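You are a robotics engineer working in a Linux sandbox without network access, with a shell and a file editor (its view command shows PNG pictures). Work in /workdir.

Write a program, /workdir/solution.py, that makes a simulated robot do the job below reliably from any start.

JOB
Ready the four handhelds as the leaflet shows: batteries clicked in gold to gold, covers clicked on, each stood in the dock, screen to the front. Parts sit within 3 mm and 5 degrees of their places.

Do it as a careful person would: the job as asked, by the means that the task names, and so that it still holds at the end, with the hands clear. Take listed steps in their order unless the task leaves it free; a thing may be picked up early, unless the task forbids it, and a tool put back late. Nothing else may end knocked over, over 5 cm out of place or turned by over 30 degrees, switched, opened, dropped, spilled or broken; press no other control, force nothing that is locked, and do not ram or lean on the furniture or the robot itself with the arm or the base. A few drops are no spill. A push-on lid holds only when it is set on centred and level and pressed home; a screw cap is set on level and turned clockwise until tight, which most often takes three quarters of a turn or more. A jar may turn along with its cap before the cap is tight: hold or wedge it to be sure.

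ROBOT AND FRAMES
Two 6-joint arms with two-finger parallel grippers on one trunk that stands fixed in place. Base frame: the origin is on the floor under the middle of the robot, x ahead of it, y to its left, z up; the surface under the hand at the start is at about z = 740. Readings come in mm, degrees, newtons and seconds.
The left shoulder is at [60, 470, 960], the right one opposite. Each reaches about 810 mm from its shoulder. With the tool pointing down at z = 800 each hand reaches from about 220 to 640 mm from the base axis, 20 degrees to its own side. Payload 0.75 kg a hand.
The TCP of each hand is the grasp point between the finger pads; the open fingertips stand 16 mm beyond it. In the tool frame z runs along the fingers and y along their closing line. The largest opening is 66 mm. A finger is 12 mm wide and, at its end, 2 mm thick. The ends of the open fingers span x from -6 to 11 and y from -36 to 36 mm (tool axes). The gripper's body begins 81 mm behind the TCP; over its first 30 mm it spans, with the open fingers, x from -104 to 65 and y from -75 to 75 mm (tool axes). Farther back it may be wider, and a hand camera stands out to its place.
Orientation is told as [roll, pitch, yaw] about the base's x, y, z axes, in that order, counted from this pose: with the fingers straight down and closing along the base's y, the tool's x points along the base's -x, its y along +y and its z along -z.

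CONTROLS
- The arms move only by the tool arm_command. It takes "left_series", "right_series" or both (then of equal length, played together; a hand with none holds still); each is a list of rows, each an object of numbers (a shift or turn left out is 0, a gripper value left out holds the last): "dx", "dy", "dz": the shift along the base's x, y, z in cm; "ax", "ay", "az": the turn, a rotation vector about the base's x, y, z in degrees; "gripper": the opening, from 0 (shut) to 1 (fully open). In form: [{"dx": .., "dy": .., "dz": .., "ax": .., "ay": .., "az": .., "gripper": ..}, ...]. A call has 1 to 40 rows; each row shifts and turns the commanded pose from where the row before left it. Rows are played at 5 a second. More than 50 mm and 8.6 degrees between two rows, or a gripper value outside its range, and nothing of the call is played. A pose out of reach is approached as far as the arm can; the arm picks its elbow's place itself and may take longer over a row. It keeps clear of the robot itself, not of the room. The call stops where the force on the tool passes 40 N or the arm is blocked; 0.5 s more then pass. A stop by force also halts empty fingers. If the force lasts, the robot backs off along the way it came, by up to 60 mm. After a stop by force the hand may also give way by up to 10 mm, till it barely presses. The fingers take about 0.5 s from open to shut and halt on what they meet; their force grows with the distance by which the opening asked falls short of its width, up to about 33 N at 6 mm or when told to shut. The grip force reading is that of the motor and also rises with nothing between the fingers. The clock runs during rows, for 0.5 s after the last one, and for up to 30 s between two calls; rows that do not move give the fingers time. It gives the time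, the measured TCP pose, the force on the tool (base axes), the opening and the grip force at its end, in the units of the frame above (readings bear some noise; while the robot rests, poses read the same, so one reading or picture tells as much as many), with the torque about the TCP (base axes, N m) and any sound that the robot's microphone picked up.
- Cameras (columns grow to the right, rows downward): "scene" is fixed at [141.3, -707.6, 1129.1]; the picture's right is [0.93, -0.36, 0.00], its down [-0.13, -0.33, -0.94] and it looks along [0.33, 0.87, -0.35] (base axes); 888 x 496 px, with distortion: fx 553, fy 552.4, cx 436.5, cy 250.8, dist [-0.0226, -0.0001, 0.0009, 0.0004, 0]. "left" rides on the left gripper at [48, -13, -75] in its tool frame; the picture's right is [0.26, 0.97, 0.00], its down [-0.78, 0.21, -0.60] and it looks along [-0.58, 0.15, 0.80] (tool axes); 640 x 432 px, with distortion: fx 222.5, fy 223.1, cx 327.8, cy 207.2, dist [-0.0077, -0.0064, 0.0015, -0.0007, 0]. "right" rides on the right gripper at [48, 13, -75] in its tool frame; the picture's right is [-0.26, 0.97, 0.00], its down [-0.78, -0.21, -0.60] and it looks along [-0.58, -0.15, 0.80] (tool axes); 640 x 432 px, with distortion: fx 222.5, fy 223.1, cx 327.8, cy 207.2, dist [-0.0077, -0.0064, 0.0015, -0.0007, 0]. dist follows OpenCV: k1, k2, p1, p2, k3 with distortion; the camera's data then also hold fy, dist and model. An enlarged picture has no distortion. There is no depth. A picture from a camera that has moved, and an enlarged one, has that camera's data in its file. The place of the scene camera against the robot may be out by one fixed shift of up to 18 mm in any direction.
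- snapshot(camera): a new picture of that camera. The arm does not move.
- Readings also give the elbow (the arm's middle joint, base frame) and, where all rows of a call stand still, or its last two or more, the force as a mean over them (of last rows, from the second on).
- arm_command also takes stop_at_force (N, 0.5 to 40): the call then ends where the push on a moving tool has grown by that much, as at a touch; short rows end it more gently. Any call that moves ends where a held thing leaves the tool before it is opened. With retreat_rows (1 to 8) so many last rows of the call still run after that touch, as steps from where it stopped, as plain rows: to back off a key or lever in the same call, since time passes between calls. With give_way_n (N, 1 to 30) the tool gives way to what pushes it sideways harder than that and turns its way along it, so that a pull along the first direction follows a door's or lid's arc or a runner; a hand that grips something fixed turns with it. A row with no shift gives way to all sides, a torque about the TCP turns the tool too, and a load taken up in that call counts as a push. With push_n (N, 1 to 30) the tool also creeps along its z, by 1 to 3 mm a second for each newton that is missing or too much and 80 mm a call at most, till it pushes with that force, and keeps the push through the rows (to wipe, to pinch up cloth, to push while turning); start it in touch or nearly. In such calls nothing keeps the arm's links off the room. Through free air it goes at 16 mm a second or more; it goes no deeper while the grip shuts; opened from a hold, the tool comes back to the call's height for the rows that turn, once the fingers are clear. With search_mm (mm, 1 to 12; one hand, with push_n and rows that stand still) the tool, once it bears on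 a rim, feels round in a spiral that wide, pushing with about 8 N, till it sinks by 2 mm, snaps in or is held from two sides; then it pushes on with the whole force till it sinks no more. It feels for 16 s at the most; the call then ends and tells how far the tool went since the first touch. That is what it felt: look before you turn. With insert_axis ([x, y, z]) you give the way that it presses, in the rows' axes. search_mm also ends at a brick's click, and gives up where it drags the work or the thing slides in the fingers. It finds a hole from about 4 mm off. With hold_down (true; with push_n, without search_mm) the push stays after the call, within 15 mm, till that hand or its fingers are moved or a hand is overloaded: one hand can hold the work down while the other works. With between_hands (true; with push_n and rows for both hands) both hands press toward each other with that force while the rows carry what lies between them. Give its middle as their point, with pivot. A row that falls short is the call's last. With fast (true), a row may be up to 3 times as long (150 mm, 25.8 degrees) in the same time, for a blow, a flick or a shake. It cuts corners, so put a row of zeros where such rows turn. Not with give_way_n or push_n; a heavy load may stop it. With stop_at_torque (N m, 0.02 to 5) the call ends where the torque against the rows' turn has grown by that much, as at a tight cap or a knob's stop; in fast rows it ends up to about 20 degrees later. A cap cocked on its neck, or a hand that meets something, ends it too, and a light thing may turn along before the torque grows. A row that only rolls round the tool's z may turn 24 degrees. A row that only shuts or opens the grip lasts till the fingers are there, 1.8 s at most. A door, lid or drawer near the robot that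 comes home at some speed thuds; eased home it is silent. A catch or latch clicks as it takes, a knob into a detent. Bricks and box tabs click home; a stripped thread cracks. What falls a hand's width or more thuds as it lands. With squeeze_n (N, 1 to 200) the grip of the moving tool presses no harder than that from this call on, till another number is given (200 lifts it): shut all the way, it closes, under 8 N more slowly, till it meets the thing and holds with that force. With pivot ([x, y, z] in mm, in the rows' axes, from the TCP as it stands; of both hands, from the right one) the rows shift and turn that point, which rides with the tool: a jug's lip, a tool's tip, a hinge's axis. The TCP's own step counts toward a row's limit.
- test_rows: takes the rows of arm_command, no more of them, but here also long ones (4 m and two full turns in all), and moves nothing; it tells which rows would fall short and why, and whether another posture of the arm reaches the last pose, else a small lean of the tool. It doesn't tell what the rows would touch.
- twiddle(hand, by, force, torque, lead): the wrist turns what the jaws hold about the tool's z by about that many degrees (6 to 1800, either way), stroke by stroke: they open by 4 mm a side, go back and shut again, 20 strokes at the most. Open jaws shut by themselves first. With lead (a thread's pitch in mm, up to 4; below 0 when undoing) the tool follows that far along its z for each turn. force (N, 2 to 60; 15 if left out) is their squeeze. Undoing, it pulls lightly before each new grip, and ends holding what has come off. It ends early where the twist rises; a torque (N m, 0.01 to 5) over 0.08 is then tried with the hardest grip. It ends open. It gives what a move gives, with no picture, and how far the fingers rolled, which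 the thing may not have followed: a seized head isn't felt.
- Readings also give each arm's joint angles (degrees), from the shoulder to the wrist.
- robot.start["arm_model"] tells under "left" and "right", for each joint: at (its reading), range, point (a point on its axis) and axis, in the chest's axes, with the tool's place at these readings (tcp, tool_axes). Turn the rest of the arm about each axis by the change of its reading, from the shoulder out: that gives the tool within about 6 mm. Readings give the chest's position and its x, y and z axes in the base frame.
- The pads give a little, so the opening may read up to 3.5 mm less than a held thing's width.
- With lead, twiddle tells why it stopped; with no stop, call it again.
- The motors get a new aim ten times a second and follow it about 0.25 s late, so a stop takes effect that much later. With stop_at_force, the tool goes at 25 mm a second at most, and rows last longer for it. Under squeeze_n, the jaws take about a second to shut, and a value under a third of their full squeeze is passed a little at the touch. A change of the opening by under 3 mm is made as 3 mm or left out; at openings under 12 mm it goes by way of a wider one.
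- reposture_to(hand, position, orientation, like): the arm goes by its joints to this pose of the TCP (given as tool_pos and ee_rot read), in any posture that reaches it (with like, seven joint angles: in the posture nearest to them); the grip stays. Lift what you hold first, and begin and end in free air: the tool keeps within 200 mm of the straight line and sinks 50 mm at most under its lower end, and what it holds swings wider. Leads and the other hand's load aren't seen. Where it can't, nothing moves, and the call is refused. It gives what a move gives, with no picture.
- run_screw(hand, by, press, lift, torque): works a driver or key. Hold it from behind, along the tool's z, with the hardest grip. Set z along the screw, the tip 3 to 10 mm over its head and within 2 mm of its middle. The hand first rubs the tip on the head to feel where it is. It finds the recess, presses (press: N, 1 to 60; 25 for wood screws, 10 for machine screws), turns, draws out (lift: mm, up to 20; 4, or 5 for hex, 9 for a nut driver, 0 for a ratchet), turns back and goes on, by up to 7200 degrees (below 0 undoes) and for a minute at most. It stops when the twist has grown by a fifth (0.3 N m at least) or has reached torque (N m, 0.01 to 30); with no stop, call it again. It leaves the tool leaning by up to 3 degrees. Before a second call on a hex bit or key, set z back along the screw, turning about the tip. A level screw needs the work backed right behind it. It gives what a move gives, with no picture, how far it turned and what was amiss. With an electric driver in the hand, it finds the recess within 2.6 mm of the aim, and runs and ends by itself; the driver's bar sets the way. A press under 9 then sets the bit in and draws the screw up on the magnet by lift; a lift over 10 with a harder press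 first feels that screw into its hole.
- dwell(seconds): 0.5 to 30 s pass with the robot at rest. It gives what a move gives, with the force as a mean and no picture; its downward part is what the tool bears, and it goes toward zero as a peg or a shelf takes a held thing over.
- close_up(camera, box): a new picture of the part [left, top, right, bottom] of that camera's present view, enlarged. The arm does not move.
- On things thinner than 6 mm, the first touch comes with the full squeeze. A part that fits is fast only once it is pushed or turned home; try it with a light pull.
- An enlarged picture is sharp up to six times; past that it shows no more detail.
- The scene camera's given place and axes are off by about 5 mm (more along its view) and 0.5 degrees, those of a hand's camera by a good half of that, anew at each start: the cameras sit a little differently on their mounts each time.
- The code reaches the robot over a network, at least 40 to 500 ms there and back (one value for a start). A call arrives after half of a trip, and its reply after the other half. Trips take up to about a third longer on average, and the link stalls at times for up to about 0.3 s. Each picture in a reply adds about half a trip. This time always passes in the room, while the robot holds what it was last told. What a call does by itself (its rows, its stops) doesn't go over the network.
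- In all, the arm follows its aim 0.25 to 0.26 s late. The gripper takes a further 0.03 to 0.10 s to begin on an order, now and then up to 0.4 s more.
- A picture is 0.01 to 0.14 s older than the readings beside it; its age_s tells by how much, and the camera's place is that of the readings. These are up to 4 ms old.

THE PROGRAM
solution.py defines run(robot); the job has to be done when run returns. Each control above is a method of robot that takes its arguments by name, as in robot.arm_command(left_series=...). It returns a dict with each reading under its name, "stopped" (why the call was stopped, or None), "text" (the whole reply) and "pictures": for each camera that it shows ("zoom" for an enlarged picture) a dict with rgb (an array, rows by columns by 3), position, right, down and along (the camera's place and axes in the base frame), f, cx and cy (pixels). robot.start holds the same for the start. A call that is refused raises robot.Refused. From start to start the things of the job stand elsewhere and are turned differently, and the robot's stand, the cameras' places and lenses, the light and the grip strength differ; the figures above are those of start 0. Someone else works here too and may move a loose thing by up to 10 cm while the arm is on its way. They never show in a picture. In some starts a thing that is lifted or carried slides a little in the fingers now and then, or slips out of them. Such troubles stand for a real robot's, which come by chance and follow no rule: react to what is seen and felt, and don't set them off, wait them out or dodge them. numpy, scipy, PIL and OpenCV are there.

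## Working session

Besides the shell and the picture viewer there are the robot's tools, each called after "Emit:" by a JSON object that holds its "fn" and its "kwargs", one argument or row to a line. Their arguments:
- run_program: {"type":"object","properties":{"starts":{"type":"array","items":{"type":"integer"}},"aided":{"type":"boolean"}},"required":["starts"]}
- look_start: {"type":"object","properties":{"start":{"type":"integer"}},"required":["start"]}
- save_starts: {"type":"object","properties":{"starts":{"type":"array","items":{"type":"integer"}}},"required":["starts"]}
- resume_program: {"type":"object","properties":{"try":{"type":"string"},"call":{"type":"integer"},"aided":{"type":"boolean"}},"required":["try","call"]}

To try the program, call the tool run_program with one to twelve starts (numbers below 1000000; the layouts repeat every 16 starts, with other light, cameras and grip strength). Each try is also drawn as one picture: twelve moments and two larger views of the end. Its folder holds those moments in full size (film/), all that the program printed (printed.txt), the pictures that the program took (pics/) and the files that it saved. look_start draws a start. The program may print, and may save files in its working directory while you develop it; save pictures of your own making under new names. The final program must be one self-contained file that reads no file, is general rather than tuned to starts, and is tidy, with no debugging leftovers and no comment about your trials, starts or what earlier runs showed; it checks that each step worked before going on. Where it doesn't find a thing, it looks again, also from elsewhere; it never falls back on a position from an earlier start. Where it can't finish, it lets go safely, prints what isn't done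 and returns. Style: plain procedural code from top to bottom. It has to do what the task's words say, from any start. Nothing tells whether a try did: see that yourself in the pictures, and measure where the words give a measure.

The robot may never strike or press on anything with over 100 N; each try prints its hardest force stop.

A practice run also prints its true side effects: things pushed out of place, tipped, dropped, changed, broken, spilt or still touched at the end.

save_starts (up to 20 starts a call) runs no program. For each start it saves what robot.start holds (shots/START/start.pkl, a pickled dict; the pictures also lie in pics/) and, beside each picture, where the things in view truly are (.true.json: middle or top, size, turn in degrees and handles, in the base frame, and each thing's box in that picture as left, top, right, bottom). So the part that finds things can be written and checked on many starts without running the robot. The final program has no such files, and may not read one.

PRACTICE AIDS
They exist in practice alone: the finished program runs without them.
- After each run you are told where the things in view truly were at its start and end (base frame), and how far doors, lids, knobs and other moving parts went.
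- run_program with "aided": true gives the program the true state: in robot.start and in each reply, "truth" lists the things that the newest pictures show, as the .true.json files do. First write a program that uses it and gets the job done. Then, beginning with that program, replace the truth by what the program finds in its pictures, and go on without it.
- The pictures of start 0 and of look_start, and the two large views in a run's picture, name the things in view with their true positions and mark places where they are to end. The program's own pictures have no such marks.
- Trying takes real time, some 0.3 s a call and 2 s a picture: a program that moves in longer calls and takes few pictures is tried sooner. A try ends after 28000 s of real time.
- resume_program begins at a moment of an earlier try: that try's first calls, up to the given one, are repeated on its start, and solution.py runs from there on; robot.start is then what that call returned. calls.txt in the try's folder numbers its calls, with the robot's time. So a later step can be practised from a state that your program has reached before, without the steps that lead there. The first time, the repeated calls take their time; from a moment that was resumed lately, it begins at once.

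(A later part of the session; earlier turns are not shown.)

```bash
cd /workdir && cat src/5_plan.py
```

```text
# ---------------------------------------------------------------- planning grasps

HOVER = 45.0
TIP_DEPTH = {"battery": 1.0, "cover": -2.0, "handheld": -3.5}     # lowest fingertip, from the thing's middle


def opening_for(thing):
    return min(OPEN, SIZE[thing["kind"]][0] + 20)


def grasp_on(kind, along, lean, flip):
    """The tool in the thing's frame, closing across its width; a positive lean lifts the camera over it."""
    tool = frame(0, along, yaw=-90 if flip else 90) @ frame(pitch=lean) @ DOWN @ frame(-3, 0, -11)
    return raised(tool, TIP_DEPTH[kind] - apply(tool, finger_sections(0, 1)[0])[:, 2].min())


def part_grasps(kind):
    """Grasps of a battery or cover, each with a cost for its lean and for being off the middle."""
    return [(grasp_on(kind, along, lean, flip), (lean / (13 if lean > 0 else 10)) ** 2 + abs(along) / 2)
            for along in (0, -12, 12) for lean in (0, -10, 10, -20, 20, -28, 30, -36) for flip in (False, True)]


def strain(hand, tool, thing, *near, back=UP, shut=False):
    """A cost for having the hand there: for joints near their limits and for tight gaps."""
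    room = min(spare(hand, tool), spare(hand, shifted(tool, back * HOVER)) + 3)
    if room < 6:
        return np.inf
    points = apply(tool, hand_points(0 if shut else opening_for(thing)))
    fingers, body = points[:-len(BODY)], points[-len(BODY):]
    finger_gap, body_gap = clearance(fingers, obstacles(thing, *near)), clearance(body, obstacles(thing))
    if finger_gap < 2 or body_gap < 5:
        return np.inf
    return (max(0, 24 - room) ** 2 / 40 + max(0, 6 - finger_gap) + max(0, 20 - body_gap) / 3
            + max(0, 5 - clearance(body, leaflet_zone())) / 4)


def strains(thing, at, grasps, *near):
    """The strain of every grasp for either hand, with the thing at this pose."""
    return np.array([[strain(hand, at @ grasp, thing, *near) + cost / 2 for grasp, cost in grasps] for hand in SIDE])


def cheapest(costs, grasps):
    row, column = np.unravel_index(costs.argmin(), costs.shape)
    return costs[row, column], list(SIDE)[row], grasps[column][0]


def seats(kind):
    return [SEAT[kind], SEAT[kind] @ HALF_TURN] if kind == "cover" else [SEAT[kind]]


def rests(kind, handheld):
    """Where a part can lie crosswise on a handheld, to be taken up afresh."""
    top = [raised(SEAT[part], SIZE[part][2] / 2) for part in handheld["parts"]] or [frame(0, -48, 10)]
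    return [raised(top[-1], SIZE[kind][2] / 2) @ frame(yaw=turn) for turn in (-90, 90)]


def needing(kind):
    return [handheld for handheld in things("handheld") if handheld["parts"] == PARTS[:PARTS.index(kind)]]


def plan_part(kind):
    """The next move of a part, as hand, grasp, part, handheld and the place on it: its seat or a rest on the way."""
    grasps, parts, needy = part_grasps(kind), things(kind), needing(kind)
    takes = [strains(part, part["pose"], grasps, part["on"]) for part in parts]
    puts = [[(strains(parts[0], handheld["pose"] @ seat, grasps, handheld), handheld, seat) for seat in seats(kind)]
            for handheld in needy]
    stops = [(strains(parts[0], handheld["pose"] @ rest, grasps, handheld), handheld, rest)
             for handheld in things("handheld") for rest in rests(kind, handheld)
             if not any(part["on"] is handheld for part in parts)]
    moves = {}
    for (i, part), j in product(enumerate(parts), range(len(needy))):
        options = []
        for put, handheld, seat in puts[j]:
            cost, hand, grasp = cheapest(takes[i] + put, grasps)
            options.append((cost, (hand, grasp, part, handheld, seat)))
            for stop, other, rest in stops:
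                cost, hand, grasp = cheapest(takes[i] + stop, grasps)
                cost += (0.5 * (stop + put).min() + 6 + 6 * (kind not in other["parts"]) + 50 * (other is handheld)
                         + 200 * bool(part["on"]))
                options.append((cost, (hand, grasp, part, other, rest)))
        moves[i, j] = min(options, key=lambda option: option[0])
    count = min(len(parts), len(needy))
    pairs = min((list(zip(some, others)) for some in permutations(range(len(parts)), count)
                 for others in combinations(range(len(needy)), count)),
                key=lambda pairs: sum(min(moves[pair][0], 1000) for pair in pairs))
    cost, move = min((moves[pair] for pair in pairs), key=lambda option: option[0] - 100 * bool(option[1][2]["on"]))
    return move if np.isfinite(cost) else None


def is_free(thing, at, margin):
    return gap_between(box_points(at, SIZE[thing["kind"]], 15), obstacles(thing)) > margin


def touches(kind):
    """Ways to set the shut fingertips on a part's top, each with a cost."""
    return [(frame(x, y, SIZE[kind][2] / 2 - TIP_DEPTH[kind], yaw=turn) @ grasp_on(kind, 0, lean, False),
             (lean / 20) ** 2 + np.hypot(x, y) / 4)
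            for x, y in ((0, 0), (0, 16), (0, -16), (9, 0), (-9, 0)) for turn in range(0, 360, 30) for lean in (0, -20, 20, 36)]


def plan_drag(kind):
    """A part that cannot be grasped, and how a hand's shut fingertips can slide it to where it can."""
    grasps, tools, options = part_grasps(kind), touches(kind), []
    for part, hand in product(things(kind), SIDE):
        if np.isfinite(strains(part, part["pose"], grasps, part["on"]).min()):
            continue
        cost, touch = min(((strain(hand, part["pose"] @ tool, part, shut=True) + cost, tool) for tool, cost in tools),
                          key=lambda option: option[0])
        for length, turn in product((50, 80, 120), range(0, 360, 30)):
            shift = rot([0, 0, turn * DEG]) @ [length, 0, 0]
            end = shifted(part["pose"], shift)
            total = cost + strain(hand, end @ touch, part, shut=True) + length / 20
            if np.isfinite(total) and all(is_free(part, shifted(part["pose"], shift * share), 20 * share - 5)
                                          for share in (0.25, 0.5, 0.75, 1)):
                options.append((total + strains(part, flat(part, end), grasps).min(), (hand, part, touch, shift)))
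    cost, drag = min(options, key=lambda option: option[0], default=(np.inf, None))
    return drag if np.isfinite(cost) else None


def free_spots(thing, near):
    """Poses on the table that leave room around the thing, with its present face up; the nearest come first."""
    now = flat(thing, near)
    places = [frame(x, y, now[2, 3]) for x in range(270, 571, 25) for y in range(-550, 551, 25)] + [pose(np.eye(3), now[:3, 3])]
    for place, turn in sorted(product(places, range(-180, 180, 30)),
                              key=lambda spot: distance(spot[0], now) + abs(spot[1]) / 2):
        at = place @ frame(yaw=turn) @ pose(now[:3, :3], [0, 0, 0])
        if is_free(thing, at, 22):
            yield at


def handheld_grasps(alongs, leans, flips):
    """Grasps of a handheld from its back and from its screen, each with a cost."""
    return [(face @ grasp_on("handheld", along, lean, flip), (lean / 14) ** 2 + abs(along - alongs[0]) / 5)
            for face in (frame(), OVER) for along in alongs for lean in leans for flip in flips]


LIFTING = handheld_grasps((0, -15), (0, -12, 12, -24, 24, 34), (False, True))
DOCKING = handheld_grasps((48,), (0, -10, -20, -30), (True,))     # near the upper end, with the camera above it
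INSERTION = 62.0


def face_of(grasp):
    """1 for a grasp from the back, -1 for one from the screen."""
    return -np.sign(grasp[2, 2])


def slot_strains(handheld, slot):
    """The strain of every docking grasp for either hand in this slot."""
    at = things("dock")[0]["pose"] @ slot
    return np.array([[strain(hand, at @ grasp, handheld, back=at[:3, 1] * INSERTION / HOVER) + cost / 2
                      if spare(hand, at @ grasp @ frame(z=-HOVER)) > 3 else np.inf
                      for grasp, cost in DOCKING] for hand in SIDE])


def plan_meeting(giver, given, taken, handheld):
    """Where a handheld can pass from one grasp to another, upright between the hands."""
    s, options = SIDE[giver], []
    for x, y, z, turn, tilt, roll in product((330, 390), (0, -50, 50), (915, 960), (0, -15, 15), (0, 15, 30), (0, -45, 45)):
        at = frame(x, y, z, yaw=turn) @ frame(roll=90 + s * tilt) @ frame(pitch=180 * (s * face_of(given) > 0))
        at = at @ frame(yaw=roll)
        tools = [(hand, at @ grasp @ frame(z=-gap)) for hand, grasp in ((giver, given), (OTHER[giver], taken))
                 for gap in (0, 70)]
        room = min(spare(hand, tool) for hand, tool in tools)
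        options.append((max(0, 26 - room) + (z - 915 + abs(roll) + abs(y) / 2 + abs(turn)) / 25, room, at, tools))
    for _, room, at, tools in sorted(options, key=lambda option: option[0]):
        if room > 10 and all(clearance(apply(tool, hand_points(OPEN)), obstacles(handheld)) > 22 for _, tool in tools):
            return at
    raise Mishap("the hands cannot meet")


def ways_to_dock(handheld, at, puts):
    """From this pose to each slot: the cost, the hand and grasp that pick up and, if another, the grasp that docks."""
    direct, lifts, ways = strains(handheld, at, DOCKING, handheld["on"]), strains(handheld, at, LIFTING, handheld["on"]), []
    underside = np.array([0 if face_of(grasp) * at[2, 2] < 0 else np.inf for grasp, _ in DOCKING])
    for slot, put in puts.items():
        ways.append((*cheapest(direct + put, DOCKING), None, handheld, slot))
        for hand, lift, take in zip(SIDE, lifts, put[::-1] + underside):
            ways.append((lift.min() + take.min() + 5, hand, LIFTING[lift.argmin()][0], DOCKING[take.argmin()][0],
                         handheld, slot))
    return ways


def undocked():
    return [handheld for handheld in things("handheld") if handheld["parts"] == PARTS and handheld["slot"] is None]


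def plan_handheld():
    """The next move of a handheld: hand, grasp, the other hand's grasp, handheld, and a slot or a spot on the way."""
    taken = [handheld["slot"] for handheld in things("handheld")]
    puts = {k: slot_strains(undocked()[0], slot) for k, slot in enumerate(SLOTS) if k not in taken}
    ways = [way for handheld in undocked() for way in ways_to_dock(handheld, handheld["pose"], puts)]
    if min(way[0] for way in ways) > 30:
        for handheld in undocked():
            lifts = strains(handheld, handheld["pose"], LIFTING, handheld["on"])
            for spot in islice(free_spots(handheld, pose(handheld["pose"][:3, :3], [330, 0, 0])), 0, 600, 7):
                cost, hand, grasp = cheapest(lifts + strains(handheld, spot, LIFTING), LIFTING)
                if cost < 30:
                    cost += min(way[0] for way in ways_to_dock(handheld, spot, puts)) + 15
                    ways.append((cost, hand, grasp, None, handheld, spot))
    cost, *way = min(ways, key=lambda way: way[0])
    if not np.isfinite(cost):
        raise Mishap("no handheld can be brought to the dock")
    return way
```

```bash
cd /workdir && cat src/6_steps.py
```

```text
# ---------------------------------------------------------------- handling things

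ON_TABLE = spread_of(5, 5, 3, 0.7, 0.7, 4)
STANDING = spread_of(7, 7, 3, 0.6, 0.6, 1.5)       # for the dock, which is taken to be level
NEARLY = spread_of(2, 2, 1.5, 0.5, 0.5, 1.5)
IN_FINGERS = spread_of(1.5, 3, 2.5, 5, 2, 2)
FROM_AFAR = spread_of(7, 7, 7, 2.5, 2.5, 2.5)      # for a thing that was last seen in another posture of the arms
RIM = {"battery": 5.0, "cover": 9.0}               # how far above its seat a part rests that has missed it
AIMS = [(0, 0), (0, 0), (0.7, 0.7), (-0.7, -0.7), (0.7, -0.7), (-0.7, 0.7), (0, 0)]


def see(view, thing, spread):
    """Corrects the thing's pose from the view; tells whether it was found."""
    guess = flat(thing, thing["pose"]) if thing["kind"] == "dock" else thing["pose"]
    fit = locate(view, thing, guess, spread)
    if not fit["good"]:
        fit = locate(view, thing, guess, spread * 2.5)
    if fit["good"]:
        thing["pose"] = fit["pose"]
        for hand, arm in ARMS.items():
            if arm["held"] is thing:
                arm["grasp"] = inv(thing["pose"]) @ tool_now(hand)
    return fit["good"]


def inspect(robot, hand, thing=None, spread=None):
    """Looks at what the hand holds and at another thing, and corrects their poses."""
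    sought = [pair for pair in ((ARMS[hand]["held"], IN_FINGERS), (thing, spread)) if pair[0]]
    view = look_at(robot, hand, *[boxes_of(thing)[0] for thing, _ in sought])
    for thing, spread in sought:
        if not see(view, thing, spread):
            raise Mishap(f"the {thing['kind']} is not where it was")


def reach(robot, hand, goal, back, gap):
    if not approach(robot, hand, goal, back, gap):
        raise Mishap(f"something is in the way of the {hand} hand")


def holds(hand, thing):
    return abs(ARMS[hand]["width"] - SIZE[thing["kind"]][0] + 1) < 4


def close_on(robot, hand, thing):
    set_grip(robot, hand, 0)
    if not holds(hand, thing):
        set_grip(robot, hand, opening_for(thing))
        raise Mishap(f"the {hand} hand did not get hold of the {thing['kind']}")
    ARMS[hand].update(held=thing, grasp=inv(thing["pose"]) @ tool_now(hand))


def pick(robot, hand, thing, grasp):
    park(robot, OTHER[hand])
    set_grip(robot, hand, opening_for(thing))
    travel(robot, hand, raised(thing["pose"] @ grasp, HOVER))
    for spread, gap in ((ON_TABLE, 22), (NEARLY, 0)):
        inspect(robot, hand, thing, spread)
        reach(robot, hand, thing["pose"] @ grasp, UP, gap)
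    close_on(robot, hand, thing)
    thing.update(on=None, origin=thing["pose"])
    back_off(robot, hand, UP * 35)
    inspect(robot, hand)


def let_go(robot, hand, back):
    """Eases the push, opens and draws back."""
    arm = ARMS[hand]
    back_off(robot, hand, np.zeros(3))
    thing, arm["held"] = arm["held"], None
    set_grip(robot, hand, opening_for(thing))
    back_off(robot, hand, back * HOVER)


def lower(robot, hand, at):
    """Lowers what the hand holds until it rests; tells whether that is at this pose."""
    ARMS[hand]["clicked"] = False
    goal = at @ ARMS[hand]["grasp"]
    if approach(robot, hand, goal, UP, 2):
        press(robot, hand, UP, 6)
    return offset_from(hand, goal, UP)[0] < 4


def set_down(robot, hand, spots):
    """Lays what the hand holds on the first of the spots that it reaches and finds empty."""
    arm = ARMS[hand]
    thing = arm["held"]
    for spot in islice((spot for spot in spots if strain(hand, spot @ arm["grasp"], thing) < 12), 4):
        travel(robot, hand, raised(spot @ arm["grasp"], HOVER))
        if lower(robot, hand, spot):
            let_go(robot, hand, UP)
            thing["pose"] = flat(thing, thing["pose"])
            return
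        back_off(robot, hand, UP * HOVER)
    raise Mishap(f"there is no place to lay the {thing['kind']} down")


def touch(robot, hand, goal, force):
    """Presses down with the shut fingertips."""
    set_grip(robot, hand, 0)
    approach(robot, hand, goal, UP, 2)
    press(robot, hand, UP, force)


def drag(robot, hand, part, tool, shift):
    park(robot, OTHER[hand])
    set_grip(robot, hand, OPEN)
    travel(robot, hand, raised(part["pose"] @ tool, HOVER))
    inspect(robot, hand, part, ON_TABLE)
    ARMS[hand]["clicked"] = False
    touch(robot, hand, part["pose"] @ tool, 7)
    push(robot, hand, shift)
    part.update(pose=flat(part, shifted(part["pose"], shift)), on=None)
    back_off(robot, hand, UP * HOVER)
    set_grip(robot, hand, OPEN)
    inspect(robot, hand, part, ON_TABLE * 2)


def bring(robot, hand, handheld, place, gap):
    """Brings the held part over a place on the handheld, to within the gap; gives the tool's pose at the place."""
    for spread, left in ((ON_TABLE, 10), (NEARLY, 0)):
        inspect(robot, hand, handheld, spread)
        goal = handheld["pose"] @ place @ ARMS[hand]["grasp"]
        if spare(hand, goal) < 1:
            raise Mishap(f"the {hand} hand cannot reach the handheld")
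        approach(robot, hand, goal, UP, gap + left, stride=6)
    return goal


def fit_part(robot, hand, part, handheld, seat):
    """Lowers the part into its seat, anew if it lands on the rim, and presses it until it clicks."""
    arm, kind = ARMS[hand], part["kind"]
    arm["clicked"] = False
    for x, y in AIMS:
        goal = bring(robot, hand, handheld, seat @ frame(x, y), RIM[kind] + 2)
        press(robot, hand, UP, 9)
        if offset_from(hand, goal, UP)[0] < RIM[kind] / 2:
            press(robot, hand, UP, 32)
        back_off(robot, hand, np.zeros(3))
        if arm["clicked"]:
            break
        back_off(robot, hand, UP * 32)
    else:
        raise Mishap(f"the {kind} does not go into its seat")
    forget(part)
    handheld["parts"].append(kind)
    let_go(robot, hand, UP)
    inspect(robot, hand, handheld, ON_TABLE)


def move_part(robot, kind):
    """Takes one part a step further: into its seat, to a rest on the way there, or to where it can be grasped."""
    move = plan_part(kind)
    if not move:
        pull = plan_drag(kind)
        if not pull:
            raise Mishap(f"no {kind} can be brought to a handheld")
        return drag(robot, *pull)
    hand, grasp, part, handheld, place = move
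    pick(robot, hand, part, grasp)
    travel(robot, hand, raised(handheld["pose"] @ place @ ARMS[hand]["grasp"], 42))
    if any(angle(place, seat) < 1 for seat in seats(kind)):
        fit_part(robot, hand, part, handheld, place)
    else:
        bring(robot, hand, handheld, place, 3)
        lower(robot, hand, handheld["pose"] @ place)
        part["on"] = handheld
        let_go(robot, hand, UP)


def hand_over(robot, giver, grasp):
    """The other hand takes the handheld by this grasp."""
    taker, handheld = OTHER[giver], ARMS[giver]["held"]
    travel(robot, giver, plan_meeting(giver, ARMS[giver]["grasp"], grasp, handheld) @ ARMS[giver]["grasp"])
    set_grip(robot, taker, OPEN)
    travel(robot, taker, handheld["pose"] @ grasp @ frame(z=-68))
    for spread, gap in ((FROM_AFAR, 36), (NEARLY, 0)):
        inspect(robot, taker, handheld, spread)
        goal = handheld["pose"] @ grasp
        reach(robot, taker, goal, -goal[:3, 2], gap)
    close_on(robot, taker, handheld)
    let_go(robot, giver, -tool_now(giver)[:3, 2])
    park(robot, giver)
    inspect(robot, taker)


def stands_in(handheld, slot, shift, turn):
    place = things("dock")[0]["pose"] @ SLOTS[slot]
    return distance(handheld["pose"], place) < shift and angle(handheld["pose"], place) < turn


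def dock(robot, hand, slot):
    """Slides the held handheld down the rear wall of a cup, against which it then leans."""
    arm, handheld, base = ARMS[hand], ARMS[hand]["held"], things("dock")[0]
    place = SLOTS[slot] @ frame(0, -74, 1.8, roll=-2.5) @ frame(0, 74)
    up = (base["pose"] @ SLOTS[slot])[:3, 1]
    travel(robot, hand, shifted(base["pose"] @ place @ arm["grasp"], up * (INSERTION + 10)))
    arm["clicked"] = False
    for _ in range(4):
        for gap in (46, 2):
            inspect(robot, hand, base, STANDING)
            approach(robot, hand, base["pose"] @ place @ arm["grasp"], up, gap, stride=8)
        press(robot, hand, up, 6)
        inspect(robot, hand, base, STANDING)
        if stands_in(handheld, slot, 5, 7):
            break
        back_off(robot, hand, up * (INSERTION + 5 - offset_from(hand, base["pose"] @ place @ arm["grasp"], up)[0]))
    else:
        raise Mishap("the handheld does not go into the dock")
    handheld["slot"] = slot
    let_go(robot, hand, -tool_now(hand)[:3, 2])
    handheld["pose"] = base["pose"] @ SLOTS[slot]
    view = look_at(robot, hand, boxes_of(handheld)[0], boxes_of(base)[1 + slot])
    if not (see(view, base, STANDING) and see(view, handheld, NEARLY * 2) and stands_in(handheld, slot, 4, 5)):
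        raise Mishap("the handheld does not stand properly in the dock")


def move_handheld(robot):
    """Takes one handheld a step further: into the dock, or to a spot from which it can be docked."""
    hand, grasp, other_grasp, handheld, target = plan_handheld()
    pick(robot, hand, handheld, grasp)
    if other_grasp is not None:
        hand_over(robot, hand, other_grasp)
        hand = OTHER[hand]
    if isinstance(target, int):
        dock(robot, hand, target)
    else:
        set_down(robot, hand, [target])


# ---------------------------------------------------------------- the job

ROUNDS = 8      # how often the table is looked over at the most


def withdraw(robot):
    """Gets both hands clear, and lays down what they still hold."""
    for hand, arm in sorted(ARMS.items(), key=lambda item: bool(item[1]["held"])):
        if arm["held"]:
            set_grip(robot, hand, 0)
        if arm["held"] and not holds(hand, arm["held"]):
            arm["held"] = None
        thing = arm["held"]
        if not thing:
            if clearance(apply(tool_now(hand), moving_points(hand)), obstacles()) < 25:
                back_off(robot, hand, -tool_now(hand)[:3, 2] * HOVER)
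            park(robot, hand)
            continue
        if clearance(apply(tool_now(hand), moving_points(hand)), obstacles(thing)) < 15:
            back_off(robot, hand, (thing["pose"][:3, 1] if thing["pose"][2, 1] > 0.8 else UP) * HOVER)
        face = pose(thing["origin"][:3, :3], thing["origin"][:3, 3])
        set_down(robot, hand, free_spots(thing, face if face[2, 2] * face_of(arm["grasp"]) > 0 else face @ OVER))


def work(robot):
    """Goes on with the job for as long as there is something to be done."""
    for kind in PARTS:
        while things(kind) and needing(kind):
            move_part(robot, kind)
    while undocked() and things("dock"):
        move_handheld(robot)


def docked():
    return sum(handheld["slot"] is not None for handheld in things("handheld"))


def report():
    """Prints what is not done."""
    for kind in PARTS:
        fitted = sum(kind in handheld["parts"] for handheld in things("handheld"))
        if fitted < COUNT[kind]:
            print(f"Not done: {COUNT[kind] - fitted} of the handhelds have no {kind} clicked in.")
    if docked() < COUNT["handheld"]:
        print(f"Not done: {COUNT['handheld'] - docked()} of the handhelds do not stand in the dock.")


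def run(robot):
    start_arms(robot.start)
    for attempt in range(ROUNDS):
        try:
            if THINGS:
                withdraw(robot)
            survey(robot, first=not THINGS)
            if docked() == COUNT["handheld"]:
                break
            work(robot)
        except Mishap as mishap:
            print(f"Looking the table over again: {mishap}.")
    try:
        withdraw(robot)
    except Mishap as mishap:
        print(f"The hands are not clear: {mishap}.")
    report()
```

```bash
cd /workdir && cat dev/harness.py dev/wrap_full.py dev/seg.sh dev/sub.py dev/build.py dev/v1.py; ls runs | tail -20; ls runs/028_start3; cat runs/028_start3/printed.txt | tail -30
```

```text
"""development harness: logs calls, checkpoints state"""
import sys,pickle,copy,time,os,traceback
sys.path.insert(0,'/workdir/dev')
import numpy as np, cv2
import main as M
np.set_printoptions(precision=1,suppress=True,linewidth=220)
class Logged:
    def __init__(s,robot,n=0):
        s.robot=robot; s.start=robot.start; s.Refused=robot.Refused; s.log=[('start',{},strip(robot.start))]; s.n=n; s.truth=robot.start.get('truth'); s.last=robot.start; s.truths=[]
    def __getattr__(s,name):
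        def call(**kw):
            r=getattr(s.robot,name)(**kw); s.n+=1; s.log.append((name,kw,dict(strip(r),aims={h:a.get('aim') for h,a in M.ARMS.items()})))
            if r.get('truth'): s.truth=r['truth']; s.truths.append((s.n,s.truth))
            if 'left_tool_pos' in r: s.last=r
            extra=[l for l in r['text'].split('\n') if not l.startswith(('stops so far','stopped in','time','left_','right_','chest','left joints','right joints'))]
            if name!='close_up' and (extra or r.get('stopped')): print('   >>',s.n,r.get('stopped'),extra)
            return r
        return call
    def save(s): pickle.dump(s.log,open('log.pkl','wb'))
def strip(r):
    r=dict(r); r['pictures']={k:{a:b for a,b in p.items() if a!='rgb'} for k,p in (r.get('pictures') or {}).items()}; return r
def load(folder):
    import glob
    log=pickle.load(open(folder+'/log.pkl','rb'))
    files=sorted(glob.glob(folder+'/pics/*_zoom.png'),key=lambda f:int(os.path.basename(f).split('_')[0])); k=len(files)-sum(x[0]=='close_up' for x in log)
    for name,kw,r in log:
        if name=='close_up': r['pictures']['zoom']['file']=files[k]; k+=1
    return log
def with_rgb(p): return dict(p,rgb=cv2.imread(p['file'])[...,::-1])
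def draw(view,thing,at,img,col=(0,255,0),boxes=None,scale=1):
    model,own=M.model_of(thing)
    i,p,o=M.facing_edges(view,model,at,(boxes or [])+[(at@a,s) for a,s in own]); px=M.project(view,p)
    for (u,v),f in zip(px,M.lookup(view['free'],px)):
        if f: cv2.circle(img,(int(((u+.5)*scale-.5)*8),int(((v+.5)*scale-.5)*8)),8,col,-1,cv2.LINE_AA,3)
def rpy(T):
    from scipy.spatial.transform import Rotation
    return Rotation.from_matrix(T[:3,:3]).as_euler('xyz',degrees=True)
def show(T): return '%s %s'%(T[:3,3],rpy(T))

# ---- tracing
OUT=None; ROBOT=None; FITS=[]
def say(*a):
    import builtins; builtins.print(*a,file=OUT,flush=True)
    if str(a[0]).startswith('Looking'): MISHAPS.append('%d:%s'%(ROBOT.n,a[0][30:]))
MISHAPS=[]
def true_of(thing):
    NAME={'handheld':'handheld','battery':'battery','cover':'battery cover','dock':'charging dock'}
    c=[x for n,tr in ROBOT.truths[::-1][:14] for x in tr if x['name']==NAME[thing['kind']] and np.linalg.norm(np.array(x['centre'])-thing['pose'][:3,3])<40][:1]
    if not c: return ''
    c=min(c,key=lambda x:np.linalg.norm(np.array(x['centre'])-thing['pose'][:3,3])); return 'true %s yaw %s tilt %s'%(c['centre'],c['yaw'],c['tilt'])
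def trace(robot):
    global OUT,ROBOT
    OUT=open('trace.txt','w'); ROBOT=robot; M.print=say; globals()['print']=say
    see0=M.see; look0=M.look
    def look(robot,hand,box):
        v=look0(robot,hand,box); v['n']=sum(x[0]=='close_up' for x in robot.log)-1; v['call']=robot.n; return v
    M.look=look
    def see(view,thing,spread,*a,**k):
        g=thing['pose']; last=[]; loc0=M.locate
        snap=copy.deepcopy((M.ARMS,M.THINGS,thing))
        def loc(*a,**k): f=loc0(*a,**k); last.append(f); return f
        M.locate=loc
        try: ok=see0(view,thing,spread,*a,**k)
        finally: M.locate=loc0
        d=M.inv(g)@last[-1]['pose']
        say('  see #%d'%view['call'],thing['kind'],thing['parts'],' '.join('%d/%.2f'%(f['count'],f['share']) for f in last),'moved',show(d),'at',show(thing['pose']),true_of(thing))
        FITS.append(dict(view={k:v for k,v in view.items() if k not in('image','free','sightings')},snap=snap,spread=spread,pose=last[-1]['pose'],ok=ok)); return ok
    M.see=see
    app0=M.approach
    def app(robot,hand,goal,back,gaps,*a,**k):
        r=app0(robot,hand,goal,back,gaps,*a,**k); say('  approach @%d'%robot.n,gaps,r,M.difference(M.tool_now(hand),M.shifted(goal,back*gaps))/np.repeat([1,M.DEG],3),'F',M.ARMS[hand]['force']); LAST[0]=goal; return r
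    M.approach=app
    LAST=[np.eye(4)]; press0=M.press
    def press(robot,hand,back,force):
        press0(robot,hand,back,force); say('  press @%d'%robot.n,force,M.tool_now(hand)[:3,3]-LAST[0][:3,3],'F',M.ARMS[hand]['force'],M.ARMS[hand]['clicked'])
    M.press=press
    find0=M.find_things
    def find(*a):
        t0=time.process_time(); find0(*a); say('found in %.0fs'%(time.process_time()-t0),[M.lacking(k) for k in M.COUNT])
        for t in M.THINGS: say('   ',t['kind'],t['parts'],t['slot'],bool(t['on']),show(t['pose']),true_of(t))
    M.find_things=find
    st0=M.stands_in
    def st(h,slot,*a):
        r=st0(h,slot,*a); say('  stands',r,show(M.inv(M.things('dock')[0]['pose']@M.SLOTS[slot])@h['pose'])); return r
    M.stands_in=st
    for name in ('move_part','move_handheld','pick','fit_part','drag','hand_over','dock','withdraw','survey','set_down'):
        if hasattr(M,name): wrap(name)
def wrap(name):
    f=getattr(M,name)
    def g(robot,*a,**k):
        say('%s @%d t=%.0f'%(name,robot.n,robot.last['time']),*[x if isinstance(x,str) else x['kind']+str(x['pose'][:3,3]) if isinstance(x,dict) else show(x) if np.shape(x)==(4,4) else '' for x in a])
        if name in('move_part','move_handheld','withdraw'): pickle.dump((M.ARMS,M.THINGS),open('state%d.pkl'%robot.n,'wb'))
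        return f(robot,*a,**k)
    setattr(M,name,g)
def restore(robot,folder,n):
    A,T=pickle.load(open('/workdir/%s/state%d.pkl'%(folder,n),'rb')); M.ARMS.update(A); M.THINGS[:]=T; robot.n=n
    if 'left_tool_pos' not in robot.last: robot.last=dict(robot.last,time=0)
def finish(robot):
    robot.save(); pickle.dump(FITS,open('fits.pkl','wb'))
def restore_fit(robot,folder,call):
    F=[f for f in pickle.load(open('/workdir/runs/%s/fits.pkl'%folder,'rb')) if f['view']['call']==call][-1]
    A,T,thing=F['snap']; M.ARMS.update(A); M.THINGS[:]=T; thing['pose']=F['pose']; robot.n=call
    if 'left_tool_pos' not in robot.last: robot.last=dict(robot.last,time=0)
import sys; sys.path.insert(0,'/workdir/dev')
from harness import *
import harness as H
def run(robot):
    robot=Logged(robot); trace(robot)
    try: M.run(robot); print('docked',M.docked(),'calls',robot.n,'mishaps',H.MISHAPS)
    except Exception: say(traceback.format_exc()); print('failed',robot.n)
    finally: finish(robot)
#!/bin/bash
# seg.sh folder from to [width]
python3 - "$@" <<'P'
import sys,re
f,a,b=sys.argv[1],int(sys.argv[2]),int(sys.argv[3]); w=int(sys.argv[4]) if len(sys.argv)>4 else 190
n=0
for l in open('/workdir/runs/'+f+'/trace.txt'):
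    m=re.search(r'(?:[@#]|>> )(\d+)',l)
    if m: n=int(m.group(1))
    if a<=n<=b and "None ['stops so far" not in l:
        l=re.sub(r' +',' ',l.rstrip()).replace("['battery', 'cover']",'BC').replace("['battery']",'B').replace('[ ','[').replace(' ]',']').replace('.0,',',').replace('.0]',']').replace('handheld','hh')
        print(l[:w])
P
def sub(f,a,b):
    f='/workdir/'+f; s=open(f).read(); assert s.count(a)==1,(f,a,s.count(a)); open(f,'w').write(s.replace(a,b))
import glob
src=''.join(open(f).read() for f in sorted(glob.glob('/workdir/src/[0-9]_*.py'))).rstrip()+'\n'
open('/workdir/dev/main.py','w').write(src); print(len(src.split('\n')),'lines')
"""v1.py folder call[:kind] ... : overlays of fits"""
from harness import *
def get(folder,call,kind=None):
    log=load(folder); F=pickle.load(open(folder+'/fits.pkl','rb'))
    pics=[x[2]['pictures']['zoom'] for x in log if x[0]=='close_up']
    out=[]
    for f in F:
        if f['view']['call']==call and (kind is None or f['snap'][2]['kind']==kind):
            A,T,thing=copy.deepcopy(f['snap']); M.ARMS.clear(); M.ARMS.update(A); M.THINGS[:]=T
            p=with_rgb(pics[f['view']['n']]); v=M.make_view(f['view']['hand'],p); out.append((f,v,thing,p))
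    return out
if __name__=='__main__':
    folder='/workdir/runs/'+sys.argv[1]; ims=[]
    for a in sys.argv[2:]:
        fs=get(folder,int(a)); img=np.ascontiguousarray(fs[0][3]['rgb'][...,::-1]); 
        img=np.clip((img/255.)**0.7*255,0,255).astype(np.uint8)
        for f,v,thing,p in fs:
            others=[b for o in M.THINGS if M.distance(o['pose'],thing['pose'])>8 for b in M.boxes_of(o)]
            draw(v,thing,thing['pose'],img,(0,0,255),others); draw(v,thing,f['pose'],img,(0,255,0),others)
        cv2.putText(img,a,(5,20),0,.7,(255,255,255),2); ims.append(cv2.resize(img,(720,int(720*img.shape[0]/img.shape[1]))))
    h=max(i.shape[0] for i in ims); ims=[np.pad(i,((0,h-i.shape[0]),(0,0),(0,0))) for i in ims]
    if len(ims)%2 and len(ims)>1: ims.append(ims[0]*0)
    cv2.imwrite('/workdir/dev/v.png',np.vstack([np.hstack(ims[i:i+2]) for i in range(0,len(ims),2)]))
021_start9
022_start0
023_start4
024_start5
025_start4
025_start5
026_start8
027_start2
027_start4
027_start5
027_start7
028_start1
028_start11
028_start14
028_start15
028_start3
028_start6
029_start1
030_start1
031_start1
calls.txt
film
film.png
fits.pkl
log.pkl
pics
printed.txt
solution.py
state1023.pkl
state1055.pkl
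state1119.pkl
state1151.pkl
state134.pkl
state177.pkl
state213.pkl
state256.pkl
state294.pkl
state34.pkl
state497.pkl
state53.pkl
state542.pkl
state582.pkl
state625.pkl
state667.pkl
state711.pkl
state748.pkl
state793.pkl
state862.pkl
state89.pkl
state926.pkl
state991.pkl
trace.txt
docked 1 calls 1152 mishaps ['53:the left hand was stopped: stopped in row 15 (left hand): the held thing left the tool; the commanded pose is now the measured one.', '497:the battery does not go into its seat.', '862:the handheld does not stand properly in the dock.', '991:the handheld does not stand properly in the dock.', '1023:no battery can be brought to a handheld.', '1055:no battery can be brought to a handheld.', '1119:no battery can be brought to a handheld.', '1151:no battery can be brought to a handheld.']
```

```bash
cd /workdir && dev/seg.sh 028_start3 920 1056 200
```

```text
move_hh @926 t=1229
pick @926 t=1229 left hh[309.1 141.9 750.] [0. 3. 11.] [-180. 0. -90.]
 see #930 hh BC 283/0.99 moved [-1. -0.2 0.7] [-0.4 0.1 0.] at [308.5 142.7 750.7] [-0.4 0.1 -61.3] true [305, 141, 750] yaw -61.0 tilt 0
 approach @936 22 True [0.1 -1.6 -0.1 -0.2 0.1 -0.] F [-0.8 1.9 2.2]
 see #937 hh BC 259/0.90 moved [0.1 0.2 -0.2] [-0. 0.1 -0.] at [308.7 142.7 750.5] [-0.4 0.1 -61.3] true [305, 141, 750] yaw -61.0 tilt 0
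 approach @941 0 True [-1. -0.5 0.3 -0.1 -0. 0.] F [-0.8 0.8 1.9]
 see #944 hh BC 225/0.96 moved [-1.3 -0.2 -0.1] [0. 0.2 -0.] at [305.6 147.8 777.] [-0.4 1.3 -61.4] true [302, 146, 777] yaw -61.0 tilt 1
hand_over @944 t=1256 left [0. 45. -11.] [-0. 0. 90.]
 see #948 hh BC 159/0.46 293/0.86 moved [4.5 0.5 -5.] [-1.2 -0.2 0.7] at [321.8 -6.1 915.5] [73.6 -0.4 179.7] true [323, -6, 915] yaw 180.0 tilt 75
 approach @953 36 True [-1.1 0.4 -1.3 -0.2 0.3 -0.] F [-2.5 -3.1 3.2]
 see #954 hh BC 293/0.86 moved [-0.1 -0.1 -0.2] [0.2 0.2 -0.1] at [321.9 -6.1 914.5] [73.8 -0.4 179.9] true [323, -6, 914] yaw 180.0 tilt 75
 approach @960 0 True [-0.2 1.1 1.7 0.3 0. 0.1] F [-2.3 -3.9 2.6]
 see #966 hh BC 257/0.81 moved [-0.4 -0.4 -0.3] [0.2 0.6 -0.1] at [321.9 -5. 910.9] [74.1 -0.2 -179.4] true [322, -5, 911] yaw -180.0 tilt 75
dock @966 t=1291 right
 see #969 hh BC 247/0.77 moved [0.7 -2.8 2.5] [-1.7 0.1 -0.3] at [554.2 -141.2 903.5] [99.1 -0.3 85.5] true [552, -142, 902] yaw 85.0 tilt 100
 see #969 dock [] 88/0.81 moved [0.3 -2.6 1.5] [0.3 0.2 0.1] at [536. -2.5 750.5] [0.3 0.2 -93.5] true [534, -3, 771] yaw -93.0 tilt 0
 approach @974 46 True [-1. -1.8 -0.6 -0.3 0.2 -0.3] F [-1.7 -2.6 0.]
 see #975 hh BC 247/0.77 moved [-0. -0.2 0.4] [0.3 0.1 -0.2] at [547. -137.9 884.] [99.6 0.3 86.3] true [545, -139, 883] yaw 86.0 tilt 100
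 see #975 dock [] 122/0.76 moved [0.1 -0.4 -0.1] [0.4 -0.1 0.4] at [535.5 -2.6 750.4] [0.8 0.1 -93.1] true [534, -3, 771] yaw -93.0 tilt 0
 approach @982 2 True [0.6 -0.4 0.4 -0.1 0. 0.1] F [2.6 -0.3 1.3]
 press @986 6 [0.5 -0.1 -0.4] F [0.6 -2.3 7.7] False
 see #987 hh BC 210/0.84 moved [0.2 0.2 -0.8] [1.3 0.1 0.] at [538.4 -135.3 839.9] [99.4 0.1 87.] true [536, -136, 839] yaw 86.0 tilt 100
 see #987 dock [] 123/0.88 moved [0.1 0.2 -0.7] [0.1 -0.1 -0.1] at [535.7 -2.7 749.7] [0.8 -0. -93.2] true [534, -3, 771] yaw -93.0 tilt 0
 stands True [-0.3 0.3 -1.1] [-1.7 0.2 -0.1]
 see #991 dock [] 142/0.88 moved [-0.1 -0.1 0.1] [0.1 -0.1 0.1] at [535.6 -2.6 749.7] [0.9 -0.1 -93.1] true [534, -3, 771] yaw -93.0 tilt 0
 see #991 hh BC 225/0.82 moved [-0.4 0.8 4.5] [2. -0.1 -0.1] at [543.9 -135.7 839.3] [103.2 0.1 86.8] true [541, -137, 838] yaw 87.0 tilt 105
 stands False [-0.6 0.6 4.7] [2.1 -0.1 0.]
Looking the table over again: the hh does not stand properly in the dock.
withdraw @991 t=1325
survey @992 t=1331
found in 42s [0, 0, 0, 0]
 dock [] None False [539.2 -2.3 749.] [0. 0. -93.6] true [534, -3, 771] yaw -93.0 tilt 0
 hh BC None False [320.2 -80.8 750.] [0. 0. -89.6] true [317, -80, 750] yaw -90.0 tilt 0
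 hh BC None False [342.8 21. 750.] [0. 0. -96.2] true [340, 19, 750] yaw -96.0 tilt 0
 hh BC 0 False [562.6 131.6 839.] [102.5 -1.7 85.2] true [557, 128, 838] yaw 87.0 tilt 105
 hh [] None True [723.6 -86.4 765.9] [29.3 -8.6 86.4]
 battery [] None True [776.1 -132.2 798.6] [23.8 0.9 89.9]
 cover [] None True [740.4 39.4 744.9] [24.3 4.8 84.]
move_part @1023 t=1379 battery
Looking the table over again: no battery can be brought to a hh.
withdraw @1023 t=1379
survey @1024 t=1414
found in 3s [0, 0, 0, 0]
 dock [] None False [538.7 -2.5 749.] [0. 0. -93.6] true [534, -3, 771] yaw -93.0 tilt 0
 hh BC None False [320.1 -81. 750.] [0. 0. -89.7] true [317, -80, 750] yaw -90.0 tilt 0
 hh BC None False [342.7 21. 750.] [0. 0. -96.3] true [340, 19, 750] yaw -96.0 tilt 0
 hh [] None True [723.6 -86.8 765.9] [29.2 -8.2 85.7]
 hh BC 0 False [562.5 131.4 839.2] [102.5 -1.7 85.2] true [557, 128, 838] yaw 87.0 tilt 105
 battery [] None True [776. -131. 798.3] [23.7 0.9 89.9]
 cover [] None True [740.5 39.3 745.5] [24.3 4.8 84.1]
move_part @1055 t=1463 battery
Looking the table over again: no battery can be brought to a hh.
withdraw @1055 t=1463
survey @1056 t=1471
found in 7s [0, 0, 1, 0]
 dock [] None False [538.9 -2.2 749.] [0. 0. -93.6] true [534, -3, 771] yaw -93.0 tilt 0
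 hh BC None False [320.2 -80.9 750.] [0. 0. -89.6] true [317, -80, 750] yaw -90.0 tilt 0
 hh BC None False [342.8 20.9 750.] [0. 0. -96.2] true [340, 19, 750] yaw -96.0 tilt 0
 hh [] None True [723.5 -85.4 766.1] [28.9 -8.7 86.6]
 hh BC 3 False [544.3 -138.3 840.8] [102.1 -0.4 86.4] true [541, -137, 838] yaw 87.0 tilt 105
 cover [] None True [740.4 39.7 745.2] [24.3 4.9 84.]
found in 5s [0, 0, 0, 0]
 dock [] None False [538.9 -2.2 749.] [0. 0. -93.6] true [534, -3, 771] yaw -93.0 tilt 0
 hh BC None False [319.4 -81.3 750.] [0. 0. -89.8] true [317, -80, 750] yaw -90.0 tilt 0
 hh BC None False [342.1 18.8 750.] [0. 0. -96.1] true [340, 19, 750] yaw -96.0 tilt 0
 hh [] None True [723.7 -86. 766.1] [29. -8.3 86.]
 hh BC 0 False [561.2 129.7 840.5] [102.2 1.9 86.7] true [557, 128, 838] yaw 87.0 tilt 105
 battery [] None True [776.2 -130.3 798.7] [23.7 0.8 90.]
 cover [] None True [740.5 39.7 745.1] [24.3 4.9 84.]
```

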